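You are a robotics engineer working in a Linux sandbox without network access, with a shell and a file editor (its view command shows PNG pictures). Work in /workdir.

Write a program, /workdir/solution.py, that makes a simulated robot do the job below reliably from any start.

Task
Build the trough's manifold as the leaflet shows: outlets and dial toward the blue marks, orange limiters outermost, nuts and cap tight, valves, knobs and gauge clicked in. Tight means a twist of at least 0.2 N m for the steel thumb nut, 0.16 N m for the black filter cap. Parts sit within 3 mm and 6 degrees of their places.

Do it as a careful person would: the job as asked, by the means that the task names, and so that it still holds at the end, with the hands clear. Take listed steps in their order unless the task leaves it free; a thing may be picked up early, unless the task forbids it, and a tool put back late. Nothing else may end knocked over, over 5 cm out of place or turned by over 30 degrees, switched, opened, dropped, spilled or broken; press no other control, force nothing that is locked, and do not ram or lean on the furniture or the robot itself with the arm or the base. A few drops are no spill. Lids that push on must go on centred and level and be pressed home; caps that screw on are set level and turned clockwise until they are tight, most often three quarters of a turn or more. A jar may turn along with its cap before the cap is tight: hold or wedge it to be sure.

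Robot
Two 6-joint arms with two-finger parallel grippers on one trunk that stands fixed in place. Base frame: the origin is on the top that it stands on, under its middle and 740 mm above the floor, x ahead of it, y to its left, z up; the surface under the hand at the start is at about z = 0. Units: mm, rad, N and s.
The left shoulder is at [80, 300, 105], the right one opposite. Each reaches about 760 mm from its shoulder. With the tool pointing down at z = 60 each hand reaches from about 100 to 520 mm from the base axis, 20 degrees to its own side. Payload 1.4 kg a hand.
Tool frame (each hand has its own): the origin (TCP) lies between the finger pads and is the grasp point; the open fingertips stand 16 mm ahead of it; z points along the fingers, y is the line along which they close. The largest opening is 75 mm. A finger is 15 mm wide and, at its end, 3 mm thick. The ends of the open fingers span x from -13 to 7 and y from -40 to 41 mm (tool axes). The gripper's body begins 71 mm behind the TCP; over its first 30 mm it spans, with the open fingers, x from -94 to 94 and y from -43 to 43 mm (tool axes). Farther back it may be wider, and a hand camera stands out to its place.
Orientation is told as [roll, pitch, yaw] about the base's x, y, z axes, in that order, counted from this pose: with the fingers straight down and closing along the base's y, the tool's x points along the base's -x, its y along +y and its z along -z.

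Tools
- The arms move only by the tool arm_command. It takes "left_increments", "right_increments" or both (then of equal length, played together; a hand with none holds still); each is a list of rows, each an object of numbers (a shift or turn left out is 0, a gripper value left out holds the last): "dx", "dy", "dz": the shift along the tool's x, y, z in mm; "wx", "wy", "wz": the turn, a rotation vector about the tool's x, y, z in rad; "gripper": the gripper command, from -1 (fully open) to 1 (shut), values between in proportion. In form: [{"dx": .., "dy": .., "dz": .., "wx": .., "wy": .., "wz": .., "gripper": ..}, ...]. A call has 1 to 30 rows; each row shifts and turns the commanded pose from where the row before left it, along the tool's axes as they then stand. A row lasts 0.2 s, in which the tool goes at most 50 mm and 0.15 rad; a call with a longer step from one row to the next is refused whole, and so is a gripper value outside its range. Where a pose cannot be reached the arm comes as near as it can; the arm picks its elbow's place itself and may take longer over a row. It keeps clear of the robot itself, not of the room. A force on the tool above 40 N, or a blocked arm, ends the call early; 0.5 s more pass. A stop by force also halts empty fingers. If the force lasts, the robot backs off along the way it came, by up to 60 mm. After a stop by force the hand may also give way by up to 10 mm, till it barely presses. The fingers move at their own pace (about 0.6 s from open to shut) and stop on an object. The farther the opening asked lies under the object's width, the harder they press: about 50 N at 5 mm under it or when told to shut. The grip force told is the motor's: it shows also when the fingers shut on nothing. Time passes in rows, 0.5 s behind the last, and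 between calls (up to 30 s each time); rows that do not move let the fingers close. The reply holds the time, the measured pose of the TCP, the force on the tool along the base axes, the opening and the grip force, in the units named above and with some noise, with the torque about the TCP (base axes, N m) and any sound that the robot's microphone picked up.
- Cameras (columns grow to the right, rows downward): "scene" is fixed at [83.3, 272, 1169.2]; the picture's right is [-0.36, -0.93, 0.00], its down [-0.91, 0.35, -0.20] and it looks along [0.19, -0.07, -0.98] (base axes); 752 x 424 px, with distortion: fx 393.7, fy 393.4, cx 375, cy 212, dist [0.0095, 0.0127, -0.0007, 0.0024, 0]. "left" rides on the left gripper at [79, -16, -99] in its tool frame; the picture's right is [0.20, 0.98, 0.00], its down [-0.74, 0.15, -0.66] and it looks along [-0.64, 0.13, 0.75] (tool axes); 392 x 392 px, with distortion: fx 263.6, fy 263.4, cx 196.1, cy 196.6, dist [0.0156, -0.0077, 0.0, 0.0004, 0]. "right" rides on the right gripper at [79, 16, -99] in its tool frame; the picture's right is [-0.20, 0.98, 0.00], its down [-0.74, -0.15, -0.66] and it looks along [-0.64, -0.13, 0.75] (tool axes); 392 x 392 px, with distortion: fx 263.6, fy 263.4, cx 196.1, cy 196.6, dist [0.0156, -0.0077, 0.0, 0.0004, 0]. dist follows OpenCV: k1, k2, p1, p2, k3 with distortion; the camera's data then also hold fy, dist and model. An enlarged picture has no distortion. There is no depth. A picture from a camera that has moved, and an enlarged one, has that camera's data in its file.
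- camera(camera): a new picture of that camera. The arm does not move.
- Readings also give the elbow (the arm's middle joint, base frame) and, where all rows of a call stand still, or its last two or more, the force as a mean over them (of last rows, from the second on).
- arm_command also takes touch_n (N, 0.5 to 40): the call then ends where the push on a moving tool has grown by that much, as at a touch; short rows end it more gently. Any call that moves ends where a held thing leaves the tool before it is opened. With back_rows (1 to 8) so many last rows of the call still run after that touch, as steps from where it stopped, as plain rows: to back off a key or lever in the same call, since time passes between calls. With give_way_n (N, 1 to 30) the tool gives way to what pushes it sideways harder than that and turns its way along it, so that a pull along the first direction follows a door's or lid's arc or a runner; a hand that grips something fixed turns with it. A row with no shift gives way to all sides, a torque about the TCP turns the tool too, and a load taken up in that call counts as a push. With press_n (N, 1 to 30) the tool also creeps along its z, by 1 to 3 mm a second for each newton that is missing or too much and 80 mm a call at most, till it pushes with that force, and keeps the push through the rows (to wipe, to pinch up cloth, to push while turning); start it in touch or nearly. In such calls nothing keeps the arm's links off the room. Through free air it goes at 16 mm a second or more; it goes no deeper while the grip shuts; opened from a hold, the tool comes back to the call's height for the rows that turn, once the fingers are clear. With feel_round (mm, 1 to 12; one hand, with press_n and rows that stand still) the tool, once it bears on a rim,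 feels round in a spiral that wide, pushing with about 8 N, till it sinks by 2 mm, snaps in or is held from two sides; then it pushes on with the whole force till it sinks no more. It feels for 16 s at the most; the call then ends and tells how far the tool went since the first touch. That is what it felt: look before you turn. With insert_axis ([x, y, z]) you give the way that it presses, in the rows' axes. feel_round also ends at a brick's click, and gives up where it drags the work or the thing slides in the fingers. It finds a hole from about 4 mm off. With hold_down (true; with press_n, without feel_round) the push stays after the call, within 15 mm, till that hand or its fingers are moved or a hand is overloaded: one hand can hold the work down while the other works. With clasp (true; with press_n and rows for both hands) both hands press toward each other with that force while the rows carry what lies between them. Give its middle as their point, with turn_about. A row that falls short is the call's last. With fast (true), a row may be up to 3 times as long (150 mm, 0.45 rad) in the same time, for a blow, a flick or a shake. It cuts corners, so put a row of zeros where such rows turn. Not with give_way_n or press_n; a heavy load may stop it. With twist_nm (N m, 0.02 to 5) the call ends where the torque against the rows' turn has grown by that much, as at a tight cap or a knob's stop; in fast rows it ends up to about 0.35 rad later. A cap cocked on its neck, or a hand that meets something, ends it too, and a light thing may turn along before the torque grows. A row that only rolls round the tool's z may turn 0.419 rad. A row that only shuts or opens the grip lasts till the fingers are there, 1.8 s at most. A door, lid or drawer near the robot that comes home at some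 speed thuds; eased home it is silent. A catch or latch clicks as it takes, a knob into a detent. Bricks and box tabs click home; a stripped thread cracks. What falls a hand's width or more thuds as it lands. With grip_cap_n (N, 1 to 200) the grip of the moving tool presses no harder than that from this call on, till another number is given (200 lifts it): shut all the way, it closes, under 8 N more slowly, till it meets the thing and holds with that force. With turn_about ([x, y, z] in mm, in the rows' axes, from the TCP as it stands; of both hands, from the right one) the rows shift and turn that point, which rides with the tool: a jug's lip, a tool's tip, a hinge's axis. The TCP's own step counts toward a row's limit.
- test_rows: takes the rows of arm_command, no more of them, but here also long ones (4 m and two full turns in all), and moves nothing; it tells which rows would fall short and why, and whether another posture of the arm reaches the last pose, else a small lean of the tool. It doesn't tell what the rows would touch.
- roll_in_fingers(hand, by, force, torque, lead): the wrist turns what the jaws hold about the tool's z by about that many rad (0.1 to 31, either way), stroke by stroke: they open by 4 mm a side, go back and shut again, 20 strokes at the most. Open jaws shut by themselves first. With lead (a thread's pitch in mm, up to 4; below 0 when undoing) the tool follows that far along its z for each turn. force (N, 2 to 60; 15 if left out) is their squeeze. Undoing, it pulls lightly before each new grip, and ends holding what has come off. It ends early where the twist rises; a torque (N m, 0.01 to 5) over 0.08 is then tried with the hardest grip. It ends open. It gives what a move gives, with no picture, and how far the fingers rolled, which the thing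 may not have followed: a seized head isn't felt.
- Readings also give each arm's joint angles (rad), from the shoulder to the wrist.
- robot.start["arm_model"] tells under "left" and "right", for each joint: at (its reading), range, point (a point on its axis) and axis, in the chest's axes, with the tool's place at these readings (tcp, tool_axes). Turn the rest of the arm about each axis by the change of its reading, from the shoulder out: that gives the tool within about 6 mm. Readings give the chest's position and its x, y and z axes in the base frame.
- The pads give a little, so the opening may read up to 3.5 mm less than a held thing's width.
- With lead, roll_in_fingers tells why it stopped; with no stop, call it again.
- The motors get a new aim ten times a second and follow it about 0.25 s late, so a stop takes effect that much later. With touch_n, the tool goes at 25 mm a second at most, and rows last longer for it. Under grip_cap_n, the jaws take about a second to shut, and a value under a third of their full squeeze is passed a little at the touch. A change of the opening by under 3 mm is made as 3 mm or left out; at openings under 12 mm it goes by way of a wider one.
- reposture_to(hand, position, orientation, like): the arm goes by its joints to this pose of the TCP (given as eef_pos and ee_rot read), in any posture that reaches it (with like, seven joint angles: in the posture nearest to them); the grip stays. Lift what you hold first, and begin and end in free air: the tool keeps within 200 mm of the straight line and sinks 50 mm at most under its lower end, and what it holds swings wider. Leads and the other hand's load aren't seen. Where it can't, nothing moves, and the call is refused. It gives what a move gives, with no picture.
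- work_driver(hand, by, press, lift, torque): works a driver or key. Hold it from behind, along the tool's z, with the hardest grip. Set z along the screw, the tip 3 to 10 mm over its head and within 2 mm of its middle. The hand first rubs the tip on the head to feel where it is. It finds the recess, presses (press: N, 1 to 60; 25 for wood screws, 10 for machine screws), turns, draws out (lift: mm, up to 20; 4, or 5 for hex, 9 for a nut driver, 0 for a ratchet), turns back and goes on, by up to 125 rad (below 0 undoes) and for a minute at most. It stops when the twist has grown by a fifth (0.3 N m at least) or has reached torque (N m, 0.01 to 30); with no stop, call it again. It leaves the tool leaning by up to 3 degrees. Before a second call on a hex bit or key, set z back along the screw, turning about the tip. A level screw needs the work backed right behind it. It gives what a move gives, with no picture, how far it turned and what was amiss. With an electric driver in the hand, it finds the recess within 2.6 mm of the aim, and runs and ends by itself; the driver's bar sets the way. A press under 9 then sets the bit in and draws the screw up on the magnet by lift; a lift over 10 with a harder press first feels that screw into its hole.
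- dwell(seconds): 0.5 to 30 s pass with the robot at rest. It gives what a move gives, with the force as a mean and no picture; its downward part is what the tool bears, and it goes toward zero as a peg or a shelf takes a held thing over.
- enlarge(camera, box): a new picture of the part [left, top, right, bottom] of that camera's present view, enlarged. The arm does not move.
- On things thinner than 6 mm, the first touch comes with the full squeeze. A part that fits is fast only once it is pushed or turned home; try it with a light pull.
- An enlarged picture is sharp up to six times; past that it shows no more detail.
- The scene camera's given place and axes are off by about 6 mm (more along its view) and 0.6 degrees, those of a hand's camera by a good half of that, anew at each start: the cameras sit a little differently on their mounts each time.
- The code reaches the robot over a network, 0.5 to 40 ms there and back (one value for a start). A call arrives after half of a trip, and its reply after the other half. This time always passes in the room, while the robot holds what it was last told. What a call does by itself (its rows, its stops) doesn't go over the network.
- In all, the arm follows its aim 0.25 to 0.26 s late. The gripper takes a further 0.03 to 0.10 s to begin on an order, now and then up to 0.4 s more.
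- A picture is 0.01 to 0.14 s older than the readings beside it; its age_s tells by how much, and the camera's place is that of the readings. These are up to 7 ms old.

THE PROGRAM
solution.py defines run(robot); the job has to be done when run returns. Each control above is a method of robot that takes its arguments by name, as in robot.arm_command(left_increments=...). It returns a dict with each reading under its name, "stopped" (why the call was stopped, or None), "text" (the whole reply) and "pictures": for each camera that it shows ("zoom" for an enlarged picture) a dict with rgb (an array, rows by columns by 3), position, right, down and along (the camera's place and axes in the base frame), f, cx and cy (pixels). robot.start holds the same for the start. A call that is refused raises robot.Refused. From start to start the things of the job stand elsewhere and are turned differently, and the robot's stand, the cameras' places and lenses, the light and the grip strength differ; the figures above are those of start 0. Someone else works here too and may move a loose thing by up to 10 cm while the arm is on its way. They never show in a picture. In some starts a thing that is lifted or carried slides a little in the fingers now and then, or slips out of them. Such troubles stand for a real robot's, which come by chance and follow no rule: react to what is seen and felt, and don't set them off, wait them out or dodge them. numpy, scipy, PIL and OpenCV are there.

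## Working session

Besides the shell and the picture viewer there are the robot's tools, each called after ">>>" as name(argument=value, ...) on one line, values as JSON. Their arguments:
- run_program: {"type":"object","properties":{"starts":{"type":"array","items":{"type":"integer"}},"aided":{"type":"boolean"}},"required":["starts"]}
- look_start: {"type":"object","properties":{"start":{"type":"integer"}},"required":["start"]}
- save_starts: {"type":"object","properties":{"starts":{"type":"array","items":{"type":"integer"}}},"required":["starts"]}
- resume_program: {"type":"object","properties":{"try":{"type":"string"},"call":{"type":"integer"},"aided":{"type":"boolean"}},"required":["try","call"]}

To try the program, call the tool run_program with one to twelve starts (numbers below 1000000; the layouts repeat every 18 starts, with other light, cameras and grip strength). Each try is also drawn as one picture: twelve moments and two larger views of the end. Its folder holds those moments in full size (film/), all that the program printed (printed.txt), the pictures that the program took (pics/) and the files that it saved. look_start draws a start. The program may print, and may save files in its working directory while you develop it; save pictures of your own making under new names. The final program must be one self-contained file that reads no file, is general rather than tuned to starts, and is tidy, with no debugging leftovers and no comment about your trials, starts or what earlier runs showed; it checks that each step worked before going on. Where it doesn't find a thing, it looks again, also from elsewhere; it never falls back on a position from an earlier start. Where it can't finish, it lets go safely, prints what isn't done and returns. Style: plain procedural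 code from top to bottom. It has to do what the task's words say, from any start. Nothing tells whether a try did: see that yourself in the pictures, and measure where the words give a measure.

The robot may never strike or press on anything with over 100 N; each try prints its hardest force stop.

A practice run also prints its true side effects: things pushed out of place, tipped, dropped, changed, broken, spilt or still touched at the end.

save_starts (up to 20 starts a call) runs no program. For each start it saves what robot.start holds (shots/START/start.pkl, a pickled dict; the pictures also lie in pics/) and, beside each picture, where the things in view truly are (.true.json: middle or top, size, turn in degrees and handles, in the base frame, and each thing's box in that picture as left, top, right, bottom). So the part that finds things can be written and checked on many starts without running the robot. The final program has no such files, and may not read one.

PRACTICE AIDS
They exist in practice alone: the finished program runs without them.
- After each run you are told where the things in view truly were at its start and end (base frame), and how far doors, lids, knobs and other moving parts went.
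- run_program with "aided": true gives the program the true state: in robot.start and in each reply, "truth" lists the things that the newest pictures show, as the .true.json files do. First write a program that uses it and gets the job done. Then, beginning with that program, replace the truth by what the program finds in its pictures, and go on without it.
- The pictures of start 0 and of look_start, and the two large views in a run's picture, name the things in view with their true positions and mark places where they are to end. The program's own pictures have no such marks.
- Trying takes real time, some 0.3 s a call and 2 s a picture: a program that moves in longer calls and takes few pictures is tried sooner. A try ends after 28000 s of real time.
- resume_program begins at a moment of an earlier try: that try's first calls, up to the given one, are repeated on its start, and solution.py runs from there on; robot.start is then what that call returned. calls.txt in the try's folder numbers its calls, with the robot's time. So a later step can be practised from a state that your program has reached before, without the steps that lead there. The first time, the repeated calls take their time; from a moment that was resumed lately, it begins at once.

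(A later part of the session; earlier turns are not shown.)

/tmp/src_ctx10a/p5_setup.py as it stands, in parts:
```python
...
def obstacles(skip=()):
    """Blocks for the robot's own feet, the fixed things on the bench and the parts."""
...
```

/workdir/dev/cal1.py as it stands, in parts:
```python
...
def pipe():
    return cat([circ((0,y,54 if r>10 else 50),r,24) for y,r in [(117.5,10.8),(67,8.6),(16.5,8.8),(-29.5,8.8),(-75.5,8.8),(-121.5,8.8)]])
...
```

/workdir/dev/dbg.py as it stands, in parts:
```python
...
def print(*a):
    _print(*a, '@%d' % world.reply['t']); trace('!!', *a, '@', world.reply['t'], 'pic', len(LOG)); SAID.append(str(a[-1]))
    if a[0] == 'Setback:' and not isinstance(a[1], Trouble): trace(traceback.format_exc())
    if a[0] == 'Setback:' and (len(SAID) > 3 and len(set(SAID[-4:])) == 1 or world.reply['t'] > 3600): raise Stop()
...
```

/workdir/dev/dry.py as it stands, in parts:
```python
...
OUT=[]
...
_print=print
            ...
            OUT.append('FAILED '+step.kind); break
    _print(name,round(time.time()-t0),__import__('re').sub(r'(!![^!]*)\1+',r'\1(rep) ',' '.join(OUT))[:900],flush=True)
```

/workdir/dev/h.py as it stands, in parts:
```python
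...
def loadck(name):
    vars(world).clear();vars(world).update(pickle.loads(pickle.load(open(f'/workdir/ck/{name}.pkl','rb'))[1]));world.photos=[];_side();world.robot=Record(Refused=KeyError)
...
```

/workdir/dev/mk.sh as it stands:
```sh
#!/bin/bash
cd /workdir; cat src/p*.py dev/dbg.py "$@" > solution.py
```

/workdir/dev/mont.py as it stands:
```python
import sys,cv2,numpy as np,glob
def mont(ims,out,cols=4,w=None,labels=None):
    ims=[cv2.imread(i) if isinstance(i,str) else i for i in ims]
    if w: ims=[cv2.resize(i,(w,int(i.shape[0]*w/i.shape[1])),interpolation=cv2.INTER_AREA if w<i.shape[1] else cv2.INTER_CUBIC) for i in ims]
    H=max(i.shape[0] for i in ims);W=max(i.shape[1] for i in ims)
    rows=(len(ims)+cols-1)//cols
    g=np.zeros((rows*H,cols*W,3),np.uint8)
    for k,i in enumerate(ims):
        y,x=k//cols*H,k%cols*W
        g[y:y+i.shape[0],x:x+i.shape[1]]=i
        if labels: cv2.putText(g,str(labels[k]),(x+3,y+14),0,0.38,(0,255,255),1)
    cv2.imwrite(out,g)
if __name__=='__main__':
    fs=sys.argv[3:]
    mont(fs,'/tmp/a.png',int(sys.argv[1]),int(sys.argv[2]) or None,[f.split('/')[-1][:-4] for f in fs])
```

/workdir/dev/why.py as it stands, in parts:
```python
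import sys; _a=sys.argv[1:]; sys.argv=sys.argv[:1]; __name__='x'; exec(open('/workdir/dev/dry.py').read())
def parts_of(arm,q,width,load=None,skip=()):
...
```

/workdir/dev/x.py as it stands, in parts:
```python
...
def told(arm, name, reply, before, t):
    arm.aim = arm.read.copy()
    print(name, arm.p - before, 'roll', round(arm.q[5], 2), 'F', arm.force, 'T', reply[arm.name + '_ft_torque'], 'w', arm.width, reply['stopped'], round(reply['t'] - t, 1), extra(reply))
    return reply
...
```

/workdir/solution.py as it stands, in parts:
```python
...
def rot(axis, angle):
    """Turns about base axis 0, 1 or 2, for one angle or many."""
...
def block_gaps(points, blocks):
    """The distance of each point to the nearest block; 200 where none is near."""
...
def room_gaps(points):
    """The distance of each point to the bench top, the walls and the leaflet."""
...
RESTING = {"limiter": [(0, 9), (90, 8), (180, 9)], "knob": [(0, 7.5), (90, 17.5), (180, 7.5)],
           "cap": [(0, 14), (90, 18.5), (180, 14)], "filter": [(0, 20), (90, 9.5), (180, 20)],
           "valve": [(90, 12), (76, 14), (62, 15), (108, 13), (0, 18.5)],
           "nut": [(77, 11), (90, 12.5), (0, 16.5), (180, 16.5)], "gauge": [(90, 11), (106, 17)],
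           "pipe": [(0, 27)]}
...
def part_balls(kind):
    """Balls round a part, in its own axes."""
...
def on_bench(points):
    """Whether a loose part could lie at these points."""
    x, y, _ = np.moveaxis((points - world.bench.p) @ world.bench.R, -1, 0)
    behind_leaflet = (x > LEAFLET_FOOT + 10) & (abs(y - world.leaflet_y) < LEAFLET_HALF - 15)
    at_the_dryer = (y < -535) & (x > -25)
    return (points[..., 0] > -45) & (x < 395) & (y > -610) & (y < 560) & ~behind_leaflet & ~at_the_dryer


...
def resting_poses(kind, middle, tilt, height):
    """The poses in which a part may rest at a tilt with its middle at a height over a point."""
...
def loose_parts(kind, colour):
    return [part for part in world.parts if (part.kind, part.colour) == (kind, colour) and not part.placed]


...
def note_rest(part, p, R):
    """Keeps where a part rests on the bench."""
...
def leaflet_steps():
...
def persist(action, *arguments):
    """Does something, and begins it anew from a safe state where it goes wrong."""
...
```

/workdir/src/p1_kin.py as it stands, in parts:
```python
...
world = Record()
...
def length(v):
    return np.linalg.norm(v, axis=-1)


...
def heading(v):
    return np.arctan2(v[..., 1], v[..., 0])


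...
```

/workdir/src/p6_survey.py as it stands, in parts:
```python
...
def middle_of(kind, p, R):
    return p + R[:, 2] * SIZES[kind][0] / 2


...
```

View /tmp/a.png

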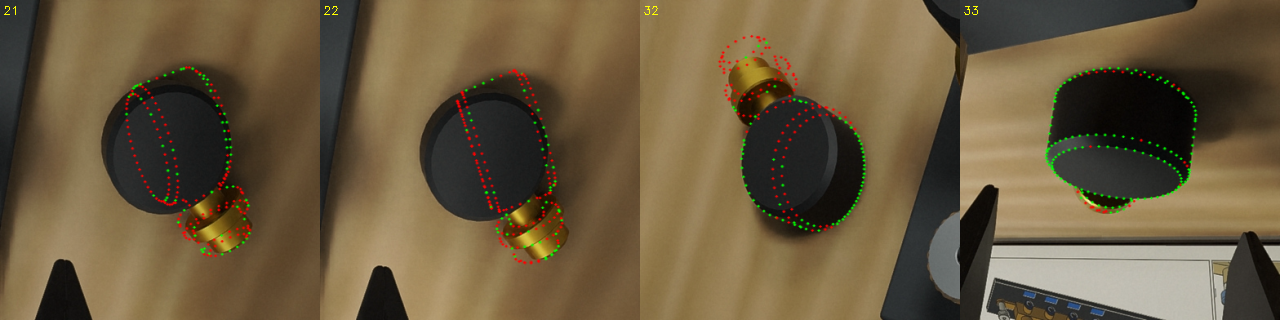

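```bash
cd /workdir && export OMP_NUM_THREADS=1 OPENBLAS_NUM_THREADS=1 && cat > /tmp/v.py <<'E'
exec(open('/workdir/dev/h.py').read())
s=0.42
ims=[np.full((int(900*s),int(1500*s),3),255,np.uint8) for _ in range(2)]
col=dict(nut=(0,0,0),filter=(120,120,120),cap=(160,0,160),gauge=(0,160,200),limiter=(0,160,0),valve=(0,0,255),knob=(255,0,0))
near=[]
for L in range(18):
    loadck(f'L{L}')
    b=world.board.p; ps=[(p.kind,middle_of(p.kind,p.p,p.R)) for p in world.parts if p.p is not None and p.kind!='pipe']
    M=np.array([m for k,m in ps]); d=length(M[:,None]-M)+999*np.eye(len(M)); near+=list(d.min(1))
    print(L,b.round(),round(np.degrees(heading(world.board.R[:,0])),1),'leaflet',world.leaflet_y,'pipe',(world.pipe.p-b).round(),round(np.degrees(heading(world.pipe.R[:,0]))),len(ps),'max dist',max(min(length(m-a.told.base) for a in world.arms) for m in M).round())
    for k,m in ps:
        for im,v in zip(ims,(m-b+[330,0,0],m)):
            cv2.circle(im,(int((750-v[1])*s),int((750-v[0])*s)),3,col[k],-1)
loadck('L0')
for bl in obstacles(world.parts):
    if bl[5]<40 or bl[5]>102 and bl[5]<120:
        P=lambda v:(int((750-(v[1]-world.board.p[1]))*s),int((750-(v[0]-world.board.p[0]+330))*s))
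        cv2.line(ims[0],P(bl[:2]),P(bl[2:4]),(200,200,200),2)
cv2.imwrite('/tmp/a.png',np.vstack(ims)); print(np.percentile(near,[0,5,10,25,50]))
E
python /tmp/v.py
```

```text
0 [335. 261.  12.] -0.0 leaflet 2 pipe [152.  16. -12.] 2 17 max dist 603.0
1 [286. 309.  12.] 0.1 leaflet -6 pipe [131.  26. -12.] -8 17 max dist 567.0
2 [336. 261.  12.] -0.1 leaflet -14 pipe [113.  27. -12.] 1 17 max dist 563.0
3 [334. 213.  12.] -0.1 leaflet -2 pipe [133.  45. -12.] -7 17 max dist 575.0
4 [337. 260.  12.] -0.2 leaflet 26 pipe [105.  11. -12.] 2 17 max dist 601.0
5 [335. 260.  12.] 0.0 leaflet 14 pipe [123.  56. -12.] 173 17 max dist 602.0
6 [337.  60.  12.] -0.2 leaflet 104 pipe [146.   7. -12.] -1 17 max dist 497.0
7 [285.   9.  12.] 0.1 leaflet 2 pipe [152.  19. -12.] 3 17 max dist 525.0
8 [337. 159.  12.] -0.2 leaflet -18 pipe [130.  24. -12.] -6 17 max dist 616.0
9 [336. 160.  12.] -0.2 leaflet 40 pipe [139. -20. -12.] 2 17 max dist 589.0
10 [336. 360.  12.] 0.1 leaflet -36 pipe [126.  89. -12.] -10 17 max dist 630.0
11 [ 334. -144.   12.] 0.1 leaflet -20 pipe [120.   6. -12.] -7 17 max dist 526.0
12 [287. 209.  12.] -0.3 leaflet 6 pipe [122.  10. -12.] 1 17 max dist 526.0
13 [336. 260.  12.] -0.1 leaflet -28 pipe [109.  37. -12.] -3 17 max dist 627.0
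14 [335. 360.  12.] 0.1 leaflet -2 pipe [139.  45. -12.] 6 17 max dist 622.0
15 [337. 262.  12.] -0.2 leaflet 42 pipe [126.  59. -12.] 7 17 max dist 618.0
16 [337. -41.  12.] -0.2 leaflet 0 pipe [150. -12. -12.] 1 17 max dist 597.0
17 [335. -42.  12.] 0.2 leaflet 16 pipe [148.  24. -12.] -2 17 max dist 579.0
[35.33 55.53 61.63 75.7  92.9 ]
```

View /tmp/a.png

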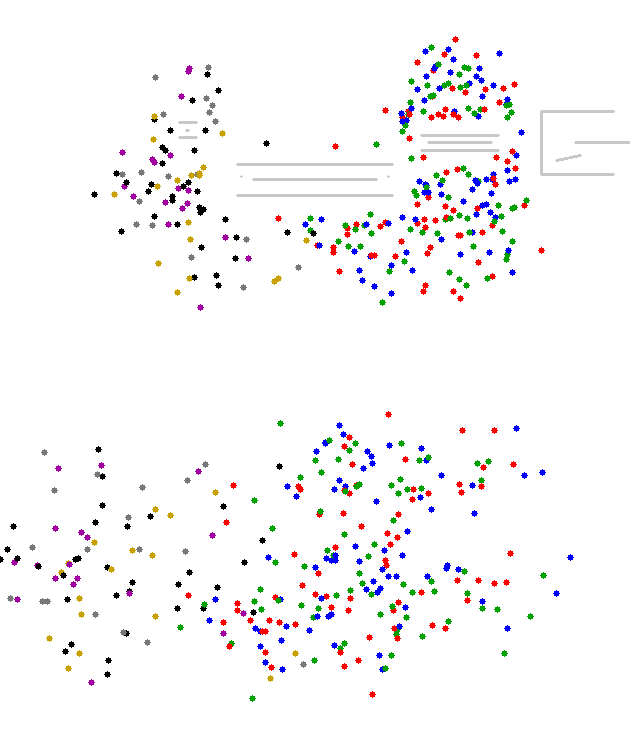

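```bash
cd /workdir && export OMP_NUM_THREADS=1 OPENBLAS_NUM_THREADS=1 && cat > dev/mc.py <<'E'
"""dry runs on synthetic layouts: mc.py from to"""
import sys; _a=sys.argv[1:]; __name__='x'; exec(open('/workdir/dev/dry.py').read())
GROUP=dict(nut=0,filter=0,cap=0,gauge=0,limiter=1,valve=1,knob=1); POOL=[[],[]]; PIPES=[]
for L in range(18):
    loadck(f'L{L}')
    for p in world.parts:
        if p.kind!='pipe': POOL[GROUP[p.kind]].append((middle_of(p.kind,p.p,p.R)-world.board.p)*[1,1,0])
    PIPES.append(world.pipe.p-world.board.p)
def synth(n):
    loadck(f'L{n%18}'); rng=np.random.default_rng(n); parts=[p for p in world.parts if p.kind!='pipe']
    for p in parts: p.p=None
    while True:
        pp=world.board.p+PIPES[rng.integers(18)]+rng.normal(0,8,3)*[1,1,0]; pp[2]=0
        note_rest(world.pipe,pp,rot(2,rng.uniform(-.2,.2)+np.pi*(rng.random()<.12)))
        pts=pp+np.array([[0,y,6] for y in range(-180,181,10)])@world.pipe.R.T
        if block_gaps(pts,obstacles([world.pipe])).min()>22 and room_gaps(pts+30*Z).min()>20: break
    for p in parts:
        while True:
            pool=POOL[GROUP[p.kind]]; m=world.board.p*[1,1,0]+pool[rng.integers(len(pool))]+rng.normal(0,25,3)*[1,1,0]
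            tilt,h=RESTING[p.kind][0]; poses=resting_poses(p.kind,m,tilt,h); pp,R=poses[rng.integers(len(poses))]
            T=rot(2,rng.uniform(-.13,.13)); pp,R=m+T@(pp-m),T@R
            b=part_balls(p.kind); c=(pp+b[:,:3]@R.T)*[1,1,0]+4*Z
            if not on_bench(m[None])[0] or m[0]<30 or min(length(m-a.told.base) for a in world.arms)>630: continue
            if (block_gaps(c,obstacles())-b[:,3]).min()<12 or room_gaps(m+40*Z)<25: continue
            if all(o.p is None or length((middle_of(o.kind,o.p,o.R)-m)[:2])>rng.uniform(36,60) for o in parts): break
        note_rest(p,pp,R)
def job(n):
    synth(n); OUT.clear(); t0=time.time()
    for step in leaflet_steps():
        try: persist(do_step,step)
        except Trouble:
            OUT.append('FAILED '+step.kind+str([middle_of(p.kind,p.p,p.R)[:2].round().tolist() for p in loose_parts(step.kind,step.colour) if p.p is not None])); break
    _print(n,round(time.time()-t0),__import__('re').sub(r'(!![^!]*)\1+',r'\1(rep) ',' '.join(OUT))[-1200:],flush=True)
if len(_a)==2:
    for n in range(int(_a[0]),int(_a[1])): job(n)
E
timeout 200 python dev/mc.py 0 4 | cut -c1-500; sh dev/mk.sh; tail -2 solution.py; mkdir -p /tmp/mc; (nohup nice -n 19 python dev/mc.py 4 260 > /tmp/mc/a.txt 2>&1 &)
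```

```text
0 32 pip:l3.0/0>0 nut:l3.0/42>35 scl25 nut:l3.0/8>8 + nut:l3.0/27>50 scl25 fil:l2.0/20>20 cap:l3.0/0>0 scl31 lim:l2.8/0>0 lim:l2.8/0>0 lim:l2.7/0>0 lim:l2.8/0>0 val:l3.0/50>40 val:r3.0/35>35 + val:l3.0/50>40 val:l3.0/20>20 + val:l3.0/25>65 val:l1.0/23>13 + val:l2.9/15>75 kno:l3.0/0>0 kno:l2.0/20>20 kno:l1.5/30>30 kno:r1.6/30>30 gau:l2.7/15>75 gl-2.44,-0.15
1 17 pip:l3.0/0>0 nut:l2.0/24>55 scl27 nut:l3.0/18>18 + nut:l3.0/22>55 scl25 fil:l3.0/0>0 cap:l3.0/0>0 scl31 lim:r2.8/0>0 + lim:l2.8/0>0 lim:l1.7/20>20 lim:r1.3/30>30 + lim:l2.8/0>0 lim:r2.8/0>0 + lim:l2.8/0>0 val:l3.0/20>70 val:l3.0/15>75 val:l3.0/15>75 val:l2.4/20>70 kno:l3.0/0>0 kno:l2.8/0>0 kno:r2.0/20>20 + kno:l3.0/0>0 kno:l0.7/30>30 gau:l3.0/30>60 gl2.27,-0.15
2 26 pip:l3.0/0>0 nut:l3.0/23>23 + nut:l3.0/27>50 scl25 nut:l3.0/38>38 + nut:r3.0/27>50 scl25 fil:l2.8/0>0 cap:l3.0/0>0 scl31 lim:l2.8/0>0 lim:r1.6/30>30 + lim:l2.8/0>0 lim:r1.6/30>30 + lim:l2.8/0>0 lim:r1.6/10>10 val:l2.7/15>75 val:l3.0/0>0 + val:l3.0/25>65 val:l3.0/5>5 + val:l3.0/25>65 val:r2.6/30>30 + val:l3.0/45>45 kno:l3.0/0>0 kno:l3.0/0>0 kno:l2.8/0>0 kno:r1.6/30>30 gau:l3.0/45>45 gl-1.92,-0.15
3 20 pip:l2.8/0>0 nut:l2.9/18>18 + nut:l3.0/27>50 scl23 nut:l1.6/11>3 + nut:l3.0/27>50 scl26 fil:l3.0/0>0 cap:l3.0/0>0 scl31 lim:l2.0/20>20 lim:r2.8/0>0 + lim:l2.8/0>0 lim:r1.7/20>20 lim:r2.3/10>10 val:l3.0/45>45 val:r3.0/20>20 + val:l3.0/45>45 val:r2.8/40>50 val:r3.0/30>30 + val:l3.0/40>50 kno:l2.9/0>0 kno:l2.9/0>0 kno:r1.8/20>20 kno:r2.0/10>10 gau:l2.8/10>80 gl-2.27,-0.15
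    try: persist(stand_clear)
    except (Trouble, Stop): print('not clear')
```

>>> run_program(starts=[108,109,110,111,112,118,120,124,117,123,125,122])

```text
start 108: the simulator could not run this start; take another

start 109: the simulator could not run this start; take another

start 110: the program ran to its end; ended at 2612 s after 1595 calls; force stops 0; side effects: none; picture: runs/039_start110/film.png
truly, at the start (base frame, mm): brass manifold pipe middle [447.0, 287.0, 27.0], turned -90.0 degrees; orange flow limiter middle [219.0, 141.0, 9.0], turned -174.0 degrees; green flow limiter middle [338.0, -30.0, 9.0], turned -173.0 degrees; green flow limiter middle [325.0, -128.0, 9.0], turned -57.0 degrees; steel thumb nut middle [200.0, 263.0, 11.0], turned 167.0 degrees; steel thumb nut middle [579.0, 515.0, 11.0], turned 151.0 degrees; white valve head middle [474.0, -83.0, 12.0], turned 108.0 degrees; blue valve knob middle [245.0, -123.0, 8.0], turned 70.0 degrees; white valve head middle [110.0, 201.0, 12.0], turned -70.0 degrees; blue valve knob middle [187.0, -41.0, 8.0], turned 133.0 degrees; white valve head middle [226.0, 92.0, 12.0], turned 80.0 degrees; blue valve knob middle [146.0, 126.0, 8.0], turned 125.0 degrees; white valve head middle [490.0, 38.0, 12.0], turned -94.0 degrees; blue valve knob middle [385.0, -219.0, 8.0], turned -105.0 degrees; white dryer cover middle [415.0, -365.0, 56.0], turned -90.0 degrees; manifold board middle [327.0, 260.0, 18.0], turned -90.0 degrees
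truly, at the end (base frame, mm): brass manifold pipe middle [333.0, 260.0, 39.0], turned -90.0 degrees; orange flow limiter middle [334.0, 277.0, 47.0], turned 76.0 degrees; green flow limiter middle [334.0, 230.0, 47.0], turned 157.0 degrees; steel thumb nut middle [336.0, 435.0, 33.0], turned 100.0 degrees; steel thumb nut middle [335.0, 85.0, 33.0], turned -99.0 degrees; black filter cap middle [335.0, 378.0, 70.0], turned 100.0 degrees; white valve head middle [334.0, 138.0, 76.0], turned -137.0 degrees; blue valve knob middle [334.0, 276.0, 92.0], turned 172.0 degrees; white valve head middle [334.0, 276.0, 76.0], turned -147.0 degrees; blue valve knob middle [334.0, 184.0, 92.0], turned -96.0 degrees; pressure gauge middle [335.0, 326.0, 88.0], turned -90.0 degrees; air nozzle middle [255.0, -410.0, 21.0], turned -90.0 degrees; red fuse carrier middle [265.0, -525.0, 16.0], turned -90.0 degrees; white dryer cover middle [415.0, -365.0, 56.0], turned -90.0 degrees; manifold board middle [328.0, 260.0, 18.0], turned -90.0 degrees; teal button cap middle [385.0, -535.0, 10.0], turned -90.0 degrees
Setback: stopped in row 4 (left hand): the held thing left the tool; the commanded pose is now the measured one @771
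Setback: the valve is not where it had been @1875
BUILT @2607

start 111: the program ran to its end; ended at 2569 s after 1556 calls; force stops 0; side effects: none; picture: runs/039_start111/film.png
truly, at the start (base frame, mm): brass manifold pipe middle [468.0, 257.0, 27.0], turned -97.0 degrees; mesh filter middle [219.0, 635.0, 20.0], turned 105.0 degrees; orange flow limiter middle [353.0, -140.0, 9.0], turned 156.0 degrees; green flow limiter middle [493.0, -180.0, 9.0], turned -140.0 degrees; green flow limiter middle [284.0, -105.0, 9.0], turned 148.0 degrees; orange flow limiter middle [485.0, -253.0, 9.0], turned -80.0 degrees; steel thumb nut middle [517.0, 503.0, 11.0], turned 159.0 degrees; white valve head middle [230.0, 299.0, 12.0], turned 161.0 degrees; blue valve knob middle [314.0, -50.0, 8.0], turned 78.0 degrees; white valve head middle [492.0, -98.0, 12.0], turned -136.0 degrees; blue valve knob middle [588.0, -177.0, 8.0], turned -139.0 degrees; white valve head middle [584.0, -69.0, 12.0], turned -8.0 degrees; blue valve knob middle [434.0, -277.0, 8.0], turned -106.0 degrees; white valve head middle [423.0, -13.0, 12.0], turned -106.0 degrees; blue valve knob middle [325.0, -209.0, 8.0], turned -20.0 degrees; pressure gauge middle [311.0, 585.0, 11.0], turned -72.0 degrees
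truly, at the end (base frame, mm): brass manifold pipe middle [333.0, 210.0, 39.0], turned -90.0 degrees; steel thumb nut middle [334.0, 35.0, 33.0], turned -90.0 degrees; steel thumb nut middle [335.0, 385.0, 33.0], turned 88.0 degrees; black filter cap middle [335.0, 328.0, 70.0], turned -102.0 degrees; white valve head middle [334.0, 88.0, 76.0], turned -152.0 degrees; blue valve knob middle [335.0, 226.0, 92.0], turned 160.0 degrees; white valve head middle [334.0, 134.0, 76.0], turned -173.0 degrees; blue valve knob middle [334.0, 134.0, 92.0], turned 64.0 degrees; white valve head middle [334.0, 180.0, 76.0], turned -64.0 degrees; blue valve knob middle [334.0, 88.0, 92.0], turned 145.0 degrees; white valve head middle [335.0, 226.0, 76.0], turned -139.0 degrees; blue valve knob middle [334.0, 180.0, 92.0], turned 99.0 degrees; pressure gauge middle [335.0, 276.0, 88.0], turned -89.0 degrees; air nozzle middle [255.0, -460.0, 21.0], turned -90.0 degrees; white dryer cover middle [415.0, -415.0, 56.0], turned -90.0 degrees; red fuse carrier middle [265.0, -575.0, 16.0], turned -90.0 degrees
Setback: the knob is not where it had been @2103
BUILT @2564

start 112: the program ran to its end; ended at 1697 s after 1034 calls; force stops 0; side effects: none; picture: runs/039_start112/film.png
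truly, at the start (base frame, mm): brass manifold pipe middle [440.0, 271.0, 27.0], turned -88.0 degrees; orange flow limiter middle [243.0, -85.0, 9.0], turned 100.0 degrees; green flow limiter middle [140.0, -195.0, 9.0], turned -89.0 degrees; orange flow limiter middle [507.0, -203.0, 9.0], turned -2.0 degrees; black filter cap middle [25.0, 533.0, 14.0], turned 84.0 degrees; white valve head middle [147.0, 126.0, 12.0], turned -139.0 degrees; blue valve knob middle [491.0, -73.0, 8.0], turned -156.0 degrees; white valve head middle [233.0, 0.0, 12.0], turned 161.0 degrees; blue valve knob middle [591.0, -22.0, 8.0], turned -132.0 degrees; white valve head middle [63.0, -70.0, 12.0], turned -21.0 degrees; blue valve knob middle [294.0, -159.0, 8.0], turned 74.0 degrees; white valve head middle [167.0, 216.0, 12.0], turned 177.0 degrees; blue valve knob middle [299.0, -2.0, 8.0], turned 111.0 degrees; pressure gauge middle [357.0, 526.0, 11.0], turned 148.0 degrees; white dryer cover middle [415.0, -365.0, 56.0], turned -90.0 degrees; manifold board middle [327.0, 260.0, 18.0], turned -90.0 degrees
truly, at the end (base frame, mm): brass manifold pipe middle [334.0, 260.0, 39.0], turned -90.0 degrees; mesh filter middle [335.0, 378.0, 58.0], turned -142.0 degrees; green flow limiter middle [140.0, -195.0, 9.0], turned -89.0 degrees; orange flow limiter middle [507.0, -203.0, 9.0], turned -2.0 degrees; steel thumb nut middle [336.0, 435.0, 33.0], turned 154.0 degrees; black filter cap middle [25.0, 533.0, 14.0], turned 84.0 degrees; white valve head middle [147.0, 126.0, 12.0], turned -139.0 degrees; blue valve knob middle [491.0, -73.0, 8.0], turned -156.0 degrees; white valve head middle [63.0, -70.0, 12.0], turned -21.0 degrees; blue valve knob middle [294.0, -159.0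, 8.0], turned 74.0 degrees; white valve head middle [167.0, 216.0, 12.0], turned 177.0 degrees; pressure gauge middle [357.0, 526.0, 11.0], turned 148.0 degrees; air nozzle middle [255.0, -410.0, 21.0], turned -90.0 degrees; red fuse carrier middle [265.0, -525.0, 16.0], turned -90.0 degrees; white dryer cover middle [415.0, -365.0, 56.0], turned -90.0 degrees; manifold board middle [328.0, 260.0, 18.0], turned -90.0 degrees
Setback: the cap is not where it had been @1575
Setback: the cap is not where it had been @1613
Setback: the cap is not where it had been @1649
Setback: the cap is not where it had been @1690
NOT DONE 14 cap @1690

start 118: the program ran to its end; ended at 2507 s after 1570 calls; force stops 0; side effects: none; picture: runs/039_start118/film.png
truly, at the start (base frame, mm): brass manifold pipe middle [460.0, 447.0, 27.0], turned -100.0 degrees; orange flow limiter middle [551.0, -1.0, 9.0], turned 171.0 degrees; green flow limiter middle [260.0, -113.0, 9.0], turned 82.0 degrees; green flow limiter middle [310.0, 93.0, 9.0], turned 165.0 degrees; orange flow limiter middle [77.0, 0.0, 9.0], turned 121.0 degrees; steel thumb nut middle [293.0, 882.0, 11.0], turned 143.0 degrees; white valve head middle [203.0, -39.0, 12.0], turned -91.0 degrees; blue valve knob middle [318.0, -28.0, 8.0], turned 155.0 degrees; white valve head middle [254.0, 29.0, 12.0], turned -164.0 degrees; blue valve knob middle [220.0, 236.0, 8.0], turned -30.0 degrees; blue valve knob middle [154.0, 141.0, 8.0], turned -170.0 degrees; white valve head middle [491.0, 191.0, 12.0], turned -52.0 degrees; blue valve knob middle [348.0, -98.0, 8.0], turned 0.0 degrees; white dryer cover middle [415.0, -265.0, 56.0], turned -90.0 degrees; manifold board middle [327.0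, 360.0, 18.0], turned -90.0 degrees; air nozzle middle [255.0, -310.0, 21.0], turned -90.0 degrees
truly, at the end (base frame, mm): brass manifold pipe middle [333.0, 359.0, 39.0], turned -90.0 degrees; steel thumb nut middle [335.0, 535.0, 33.0], turned 103.0 degrees; steel thumb nut middle [334.0, 185.0, 33.0], turned 72.0 degrees; black filter cap middle [335.0, 477.0, 70.0], turned -45.0 degrees; white valve head middle [335.0, 375.0, 76.0], turned -86.0 degrees; blue valve knob middle [335.0, 375.0, 92.0], turned 64.0 degrees; white valve head middle [335.0, 329.0, 76.0], turned -134.0 degrees; blue valve knob middle [334.0, 237.0, 92.0], turned -174.0 degrees; white valve head middle [334.0, 237.0, 76.0], turned -135.0 degrees; blue valve knob middle [335.0, 329.0, 92.0], turned 150.0 degrees; white valve head middle [334.0, 283.0, 76.0], turned -109.0 degrees; pressure gauge middle [335.0, 425.0, 88.0], turned -91.0 degrees; air nozzle middle [255.0, -310.0, 21.0], turned -90.0 degrees; manifold board middle [327.0, 360.0, 18.0], turned -90.0 degrees; teal button cap middle [385.0, -435.0, 10.0], turned -90.0 degrees; white dryer cover middle [415.0, -265.0, 56.0], turned -90.0 degrees
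Setback: stopped in row 5 (left hand): the held thing left the tool; the commanded pose is now the measured one @2207
BUILT @2502

start 120: the program ran to its end; ended at 2382 s after 1449 calls; force stops 0; side effects: none; picture: runs/039_start120/film.png
truly, at the start (base frame, mm): brass manifold pipe middle [406.0, 218.0, 27.0], turned -89.0 degrees; mesh filter middle [416.0, 444.0, 20.0], turned 3.0 degrees; orange flow limiter middle [179.0, -218.0, 9.0], turned 52.0 degrees; green flow limiter middle [185.0, -154.0, 9.0], turned -67.0 degrees; green flow limiter middle [477.0, -74.0, 9.0], turned 3.0 degrees; orange flow limiter middle [431.0, -14.0, 9.0], turned 160.0 degrees; steel thumb nut middle [317.0, 570.0, 11.0], turned 19.0 degrees; steel thumb nut middle [46.0, 496.0, 11.0], turned 70.0 degrees; black filter cap middle [541.0, 508.0, 14.0], turned 25.0 degrees; white valve head middle [-4.0, -137.0, 12.0], turned -42.0 degrees; white valve head middle [172.0, 109.0, 12.0], turned 104.0 degrees; blue valve knob middle [182.0, -32.0, 8.0], turned -39.0 degrees; white valve head middle [459.0, -231.0, 12.0], turned 51.0 degrees; blue valve knob middle [275.0, -173.0, 8.0], turned 93.0 degrees; white valve head middle [425.0, -69.0, 12.0], turned -23.0 degrees; blue valve knob middle [533.0, -116.0, 8.0], turned -44.0 degrees
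truly, at the end (base frame, mm): brass manifold pipe middle [282.0, 209.0, 39.0], turned -90.0 degrees; steel thumb nut middle [285.0, 385.0, 33.0], turned 70.0 degrees; steel thumb nut middle [285.0, 35.0, 33.0], turned 141.0 degrees; black filter cap middle [284.0, 327.0, 70.0], turned 24.0 degrees; blue valve knob middle [284.0, 87.0, 93.0], turned -69.0 degrees; blue valve knob middle [284.0, 225.0, 92.0], turned 1.0 degrees; blue valve knob middle [284.0, 179.0, 92.0], turned -16.0 degrees; blue valve knob middle [284.0, 133.0, 92.0], turned -4.0 degrees; pressure gauge middle [284.0, 275.0, 88.0], turned -90.0 degrees; air nozzle middle [205.0, -460.0, 21.0], turned -90.0 degrees; white dryer cover middle [365.0, -415.0, 56.0], turned -90.0 degrees; red fuse carrier middle [215.0, -575.0, 16.0], turned -90.0 degrees; manifold board middle [277.0, 210.0, 18.0], turned -90.0 degrees; teal button cap middle [335.0, -585.0, 10.0], turned -90.0 degrees; brown heater middle [455.0, -575.0, 39.0], turned -90.0 degrees
Setback: the nut slipped out of the fingers @320
BUILT @2377

start 124: the program ran to its end; ended at 2764 s after 1661 calls; force stops 0; side effects: none; picture: runs/039_start124/film.png
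truly, at the start (base frame, mm): brass manifold pipe middle [485.0, -52.0, 27.0], turned -89.0 degrees; mesh filter middle [340.0, 416.0, 20.0], turned -63.0 degrees; orange flow limiter middle [97.0, -453.0, 9.0], turned 173.0 degrees; green flow limiter middle [182.0, -513.0, 9.0], turned -154.0 degrees; green flow limiter middle [281.0, -543.0, 9.0], turned -78.0 degrees; orange flow limiter middle [238.0, -364.0, 9.0], turned -43.0 degrees; steel thumb nut middle [250.0, 229.0, 11.0], turned 155.0 degrees; steel thumb nut middle [189.0, 145.0, 11.0], turned 130.0 degrees; black filter cap middle [525.0, 279.0, 14.0], turned -132.0 degrees; white valve head middle [261.0, -428.0, 12.0], turned 154.0 degrees; blue valve knob middle [295.0, -342.0, 8.0], turned -57.0 degrees; white valve head middle [154.0, -310.0, 12.0], turned 71.0 degrees; blue valve knob middle [518.0, -300.0, 8.0], turned -18.0 degrees; white valve head middle [536.0, -398.0, 12.0], turned 111.0 degrees; blue valve knob middle [87.0, -155.0, 8.0], turned -90.0 degrees; white valve head middle [332.0, -466.0, 12.0], turned -79.0 degrees
truly, at the end (base frame, mm): brass manifold pipe middle [329.0, -40.0, 39.0], turned -89.0 degrees; steel thumb nut middle [334.0, -214.0, 33.0], turned -154.0 degrees; steel thumb nut middle [326.0, 136.0, 33.0], turned 140.0 degrees; black filter cap middle [328.0, 78.0, 70.0], turned 149.0 degrees; white valve head middle [330.0, -24.0, 76.0], turned 176.0 degrees; blue valve knob middle [331.0, -70.0, 92.0], turned -117.0 degrees; white valve head middle [332.0, -162.0, 76.0], turned -109.0 degrees; blue valve knob middle [330.0, -24.0, 92.0], turned 12.0 degrees; white valve head middle [332.0, -116.0, 76.0], turned -168.0 degrees; blue valve knob middle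 [332.0, -116.0, 92.0], turned 161.0 degrees; white valve head middle [331.0, -70.0, 76.0], turned -59.0 degrees; blue valve knob middle [332.0, -162.0, 92.0], turned -65.0 degrees; pressure gauge middle [329.0, 26.0, 88.0], turned -91.0 degrees; air nozzle middle [255.0, -710.0, 21.0], turned -90.0 degrees; white dryer cover middle [415.0, -665.0, 56.0], turned -90.0 degrees
Setback: the limiter is not where it had been @1503
Setback: stopped in row 5 (left hand): the held thing left the tool; the commanded pose is now the measured one @2628
BUILT @2757

start 117: the program ran to its end; ended at 2525 s after 1550 calls; force stops 0; side effects: none; picture: runs/039_start117/film.png
truly, at the start (base frame, mm): brass manifold pipe middle [474.0, 138.0, 27.0], turned -88.0 degrees; mesh filter middle [142.0, 452.0, 20.0], turned -6.0 degrees; orange flow limiter middle [221.0, 85.0, 9.0], turned 68.0 degrees; green flow limiter middle [91.0, -182.0, 9.0], turned -36.0 degrees; green flow limiter middle [268.0, -274.0, 9.0], turned 75.0 degrees; orange flow limiter middle [379.0, -70.0, 9.0], turned 130.0 degrees; steel thumb nut middle [441.0, 505.0, 12.0], turned -6.0 degrees; steel thumb nut middle [396.0, 446.0, 11.0], turned 161.0 degrees; black filter cap middle [370.0, 541.0, 14.0], turned 116.0 degrees; white valve head middle [197.0, -186.0, 12.0], turned 20.0 degrees; blue valve knob middle [545.0, -135.0, 8.0], turned 84.0 degrees; white valve head middle [607.0, -85.0, 12.0], turned 148.0 degrees; blue valve knob middle [159.0, 66.0, 8.0], turned 20.0 degrees; white valve head middle [354.0, -178.0, 12.0], turned 9.0 degrees; blue valve knob middle [552.0, -265.0, 8.0], turned 139.0 degrees; white valve head middle [268.0, -339.0, 12.0],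 turned -69.0 degrees
truly, at the end (base frame, mm): brass manifold pipe middle [331.0, 160.0, 39.0], turned -90.0 degrees; steel thumb nut middle [331.0, 335.0, 33.0], turned 71.0 degrees; steel thumb nut middle [335.0, -15.0, 33.0], turned 163.0 degrees; black filter cap middle [332.0, 278.0, 70.0], turned 116.0 degrees; white valve head middle [333.0, 84.0, 76.0], turned -151.0 degrees; blue valve knob middle [333.0, 38.0, 92.0], turned 131.0 degrees; blue valve knob middle [333.0, 130.0, 92.0], turned 159.0 degrees; blue valve knob middle [333.0, 84.0, 92.0], turned -172.0 degrees; blue valve knob middle [333.0, 176.0, 92.0], turned -4.0 degrees; pressure gauge middle [333.0, 226.0, 88.0], turned -90.0 degrees; air nozzle middle [255.0, -510.0, 21.0], turned -90.0 degrees; white dryer cover middle [415.0, -465.0, 56.0], turned -90.0 degrees; red fuse carrier middle [265.0, -625.0, 16.0], turned -90.0 degrees; manifold board middle [325.0, 160.0, 18.0], turned -89.0 degrees; teal button cap middle [385.0, -635.0, 10.0], turned -90.0 degrees
BUILT @2519

start 123: the program ran to its end; ended at 2447 s after 1555 calls; force stops 0; side effects: none; picture: runs/039_start123/film.png
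truly, at the start (base frame, mm): brass manifold pipe middle [462.0, 319.0, 27.0], turned -83.0 degrees; mesh filter middle [573.0, 640.0, 20.0], turned 85.0 degrees; orange flow limiter middle [242.0, 128.0, 9.0], turned -106.0 degrees; green flow limiter middle [300.0, 23.0, 9.0], turned -102.0 degrees; green flow limiter middle [206.0, -185.0, 9.0], turned -23.0 degrees; orange flow limiter middle [555.0, -57.0, 9.0], turned 160.0 degrees; steel thumb nut middle [301.0, 656.0, 11.0], turned -8.0 degrees; steel thumb nut middle [77.0, 488.0, 11.0], turned -104.0 degrees; black filter cap middle [272.0, 563.0, 14.0], turned 130.0 degrees; white valve head middle [371.0, -196.0, 12.0], turned -83.0 degrees; blue valve knob middle [172.0, 249.0, 8.0], turned 104.0 degrees; white valve head middle [196.0, -80.0, 12.0], turned -54.0 degrees; blue valve knob middle [125.0, 78.0, 8.0], turned -156.0 degrees; white valve head middle [343.0, -51.0, 12.0], turned -167.0 degrees; blue valve knob middle [573.0, -5.0, 8.0], turned -26.0 degrees; white valve head middle [317.0, -169.0, 12.0], turned -35.0 degrees
truly, at the end (base frame, mm): brass manifold pipe middle [332.0, 260.0, 39.0], turned -90.0 degrees; orange flow limiter middle [333.0, 276.0, 47.0], turned 145.0 degrees; green flow limiter middle [334.0, 230.0, 47.0], turned -71.0 degrees; orange flow limiter middle [334.0, 138.0, 47.0], turned -170.0 degrees; steel thumb nut middle [334.0, 435.0, 33.0], turned 118.0 degrees; steel thumb nut middle [335.0, 85.0, 33.0], turned 154.0 degrees; black filter cap middle [333.0, 378.0, 70.0], turned 130.0 degrees; blue valve knob middle [333.0, 230.0, 92.0], turned 155.0 degrees; white valve head middle [333.0, 276.0, 76.0], turned -134.0 degrees; blue valve knob middle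 [333.0, 276.0, 92.0], turned -46.0 degrees; white valve head middle [333.0, 184.0, 76.0], turned -170.0 degrees; blue valve knob middle [333.0, 184.0, 92.0], turned 74.0 degrees; blue valve knob middle [333.0, 138.0, 93.0], turned 90.0 degrees; pressure gauge middle [333.0, 326.0, 88.0], turned -90.0 degrees; air nozzle middle [255.0, -410.0, 21.0], turned -90.0 degrees; red fuse carrier middle [265.0, -525.0, 16.0], turned -90.0 degrees
BUILT @2442

start 125: the program ran to its end; ended at 2490 s after 1542 calls; force stops 0; side effects: none; picture: runs/039_start125/film.png
truly, at the start (base frame, mm): brass manifold pipe middle [481.0, -16.0, 27.0], turned -91.0 degrees; mesh filter middle [337.0, 307.0, 20.0], turned -67.0 degrees; orange flow limiter middle [134.0, -254.0, 9.0], turned 131.0 degrees; green flow limiter middle [410.0, -187.0, 9.0], turned -164.0 degrees; green flow limiter middle [559.0, -268.0, 9.0], turned -54.0 degrees; orange flow limiter middle [546.0, -386.0, 9.0], turned 75.0 degrees; steel thumb nut middle [443.0, 219.0, 11.0], turned 157.0 degrees; white valve head middle [216.0, -197.0, 12.0], turned 3.0 degrees; blue valve knob middle [518.0, -497.0, 8.0], turned -63.0 degrees; white valve head middle [624.0, -349.0, 12.0], turned -168.0 degrees; blue valve knob middle [154.0, -455.0, 8.0], turned -81.0 degrees; white valve head middle [478.0, -346.0, 12.0], turned -103.0 degrees; blue valve knob middle [296.0, -310.0, 8.0], turned -40.0 degrees; white valve head middle [623.0, -424.0, 12.0], turned 159.0 degrees; blue valve knob middle [465.0, -249.0, 8.0], turned 155.0 degrees; pressure gauge middle [423.0, 342.0, 11.0], turned -123.0 degrees
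truly, at the end (base frame, mm): brass manifold pipe middle [331.0, -40.0, 39.0], turned -89.0 degrees; mesh filter middle [330.0, 77.0, 58.0], turned 4.0 degrees; steel thumb nut middle [336.0, -215.0, 33.0], turned 170.0 degrees; steel thumb nut middle [327.0, 135.0, 33.0], turned 54.0 degrees; black filter cap middle [330.0, 78.0, 70.0], turned 62.0 degrees; white valve head middle [333.0, -70.0, 76.0], turned 161.0 degrees; blue valve knob middle [335.0, -162.0, 92.0], turned 118.0 degrees; white valve head middle [334.0, -116.0, 76.0], turned -136.0 degrees; blue valve knob middle [334.0, -116.0, 92.0], turned -99.0 degrees; white valve head middle [332.0, -24.0, 76.0], turned -176.0 degrees; blue valve knob middle [333.0, -71.0, 93.0], turned -111.0 degrees; white valve head middle [335.0, -162.0, 76.0], turned 180.0 degrees; blue valve knob middle [332.0, -24.0, 92.0], turned -166.0 degrees; pressure gauge middle [331.0, 26.0, 88.0], turned -90.0 degrees; air nozzle middle [255.0, -710.0, 21.0], turned -90.0 degrees; white dryer cover middle [415.0, -665.0, 56.0], turned -90.0 degrees
Setback: the cap is not where it had been @1136
BUILT @2484

start 122: the simulator could not run this start; take another
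```

```bash
cd /workdir; wc -l /tmp/mc/a.txt; grep -c FAILED /tmp/mc/a.txt; grep -E '!!|Traceback|Error' /tmp/mc/a.txt | awk '{n=$1; s=$0; i=index(s,"!!"); j=index(s,"FAILED"); print n, substr(s,(i>40?i-40:1),150), (j?substr(s,j):"")}'
```

```text
256 /tmp/mc/a.txt
0
17 17 121 pip:l2.5/24>24 !!Setback: a pose is out of reach + pip:l2.3/24>24 !!Setback: a pose is out of reach + pip:l2.4/24>24 (rep) !!Setback: a pose is 
18 0/0>0 scl31 lim:l2.8/0>0 lim:l2.2/10>10 !!Setback: no free way for the left arm + lim:l2.1/10>10 !!Setback: no free way for the left arm + lim:l2.2/10 
23 :l2.8/0>0 val:r3.0/15>75 val:r2.3/15>75 !!Setback: no free way for the right arm + val:r2.0/15>75 val:r3.0/30>30 + val:l3.0/50>40 val:l1.7/16>16 + val 
29 3.0/50>40 val:r3.0/0>0 + val:l3.0/15>75 !!Setback: no free way for the left arm val:r3.0/15>15 + val:r3.0/15>75 kno:r2.9/0>0 kno:r2.8/0>0 kno:r2.6/0>0 
35 35 19 pip:l1.6/12>12 !!Setback: a pose is out of reach + pip:r2.4/24>24 + pip:r2.6/0>0 nut:l3.0/32>45 scl17 nut:l3.0/27>27 + nut:r3.0/37>40 scr18 fil: 
53 53 32 pip:l2.6/12>12 !!Setback: a pose is out of reach + pip:l2.4/12>12 (rep) !!Setback: a pose is out of reach + pip:l2.3/12>12 !!Setback: a pose is  
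62 3.0/50>40 val:r2.8/40>50 val:r2.1/45>45 !!Setback: no free way for the right arm val:r2.9/5>5 + val:l2.9/20>70 val:r2.2/10>0 + val:l3.0/20>70 kno:l3.0 
65 3.0/45>45 val:r3.0/0>0 + val:l3.0/15>75 !!Setback: no free way for the left arm val:r2.3/25>65 kno:r3.0/0>0 kno:r3.0/0>0 kno:r2.8/0>0 kno:r2.5/10>10 g 
72 im:l2.8/0>0 lim:l2.8/0>0 lim:l2.5/10>10 !!Setback: no free way for the left arm + lim:l2.4/10>10 val:r3.0/25>65 val:l1.6/18>75 val:l3.0/10>10 + val:l3 
89 89 20 pip:l2.5/24>24 !!Setback: a pose is out of reach + pip:l2.2/24>24 nut:l3.0/2>2 + nut:l3.0/32>45 scl17 nut:l3.0/3>3 + nut:r3.0/42>35 scr18 fil:r1 
99 0/0>0 cap:l3.0/0>0 scl31 lim:r2.1/10>10 !!Setback: no free way for the right arm + lim:r1.9/10>10 (rep) + lim:l2.7/0>0 lim:r2.8/0>0 + lim:l2.8/0>0 lim 
125 125 26 pip:l2.5/24>24 !!Setback: a pose is out of reach + pip:l2.4/24>24 !!Setback: a pose is out of reach + pip:r2.2/24>24 nut:l2.4/42>35 scl17 nut:l 
131 0/0>0 scl31 lim:l2.1/10>10 lim:l2.8/0>0 !!Setback: no free way for the left arm lim:l2.6/0>0 lim:l2.0/20>20 lim:r1.6/10>10 val:l3.0/20>70 val:l2.9/15> 
141 3.0/50>40 val:r2.8/15>75 val:r2.6/45>45 !!Setback: no free way for the right arm + val:r2.3/45>45 val:l3.0/20>20 + val:l3.0/25>65 kno:l3.0/0>0 kno:l2. 
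198 1.7/10>10 val:r2.8/15>75 val:r2.0/18>75 !!Setback: no free way for the right arm + val:r2.9/5>5 + val:l2.8/25>65 val:r2.7/50>40 val:r2.3/39>39 + val:l 
210 im:l2.8/0>0 lim:l2.8/0>0 lim:l2.3/10>10 !!Setback: no limiter can be taken to its place (rep) lim:r0.0/42>42 + lim:l2.9/0>0 val:l3.0/20>70 val:r3.0/45 
215 215 18 pip:l2.5/24>24 !!Setback: a pose is out of reach + pip:l2.4/24>24 !!Setback: a pose is out of reach + pip:l2.2/24>24 !!Setback: a pose is out o 
224  kno:l2.9/0>0 kno:l2.6/0>0 kno:l2.4/0>0 !!Setback: no free way for the left arm kno:l2.2/10>10 gau:l2.9/15>75 gl-2.09,-0.15 
233 233 15 pip:l2.5/24>24 !!Setback: a pose is out of reach + pip:l2.3/24>24 !!Setback: a pose is out of reach + pip:l2.2/24>24 (rep) !!Setback: a pose is 
235 no:l3.0/0>0 kno:l3.0/0>0 kno:l1.9/10>10 !!Setback: no free way for the left arm kno:l1.9/20>20 kno:r0.2/52>52 gau:l2.8/45>45 + gau:l3.0/20>70 gl2.09,- 
247 2.2/10>10 val:l3.0/25>65 val:r3.0/20>70 !!Setback: no free way for the right arm + val:r3.0/15>75 val:r2.1/18>75 val:r2.3/25>65 kno:l3.0/0>0 kno:l3.0/ 
251 251 10 pip:l2.5/24>24 !!Setback: a pose is out of reach + pip:r2.3/24>24 nut:r3.0/42>35 scl17 nut:l2.3/3>11 + nut:r2.3/22>55 scr18 fil:l2.9/0>0 cap:l2 
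```

```bash
cd /workdir; wc -l src/*; python dev/tr.py 039_start112 4 | cut -c1-220 | tail -80
```

```text
   159 src/p1_kin.py
   336 src/p2_move.py
   331 src/p3_see.py
    60 src/p4_parts.py
   101 src/p5_setup.py
   432 src/p6_survey.py
   201 src/p7_plan.py
   309 src/p8_handle.py
   390 src/p9_job.py
  2319 total

== 04cap 1445.2 #432found cap [349.7 332.4 28.8] 90 [(90, 13), (90, 10), (90, 5)]; cap left 1.5 [349.7 332.4 28.8] 83 12 18 53 1542.8; ~ #433see cap [-5.7 2.7 -3.] 0.35 0.56 52; !! Setback: the cap is not where it had be
```

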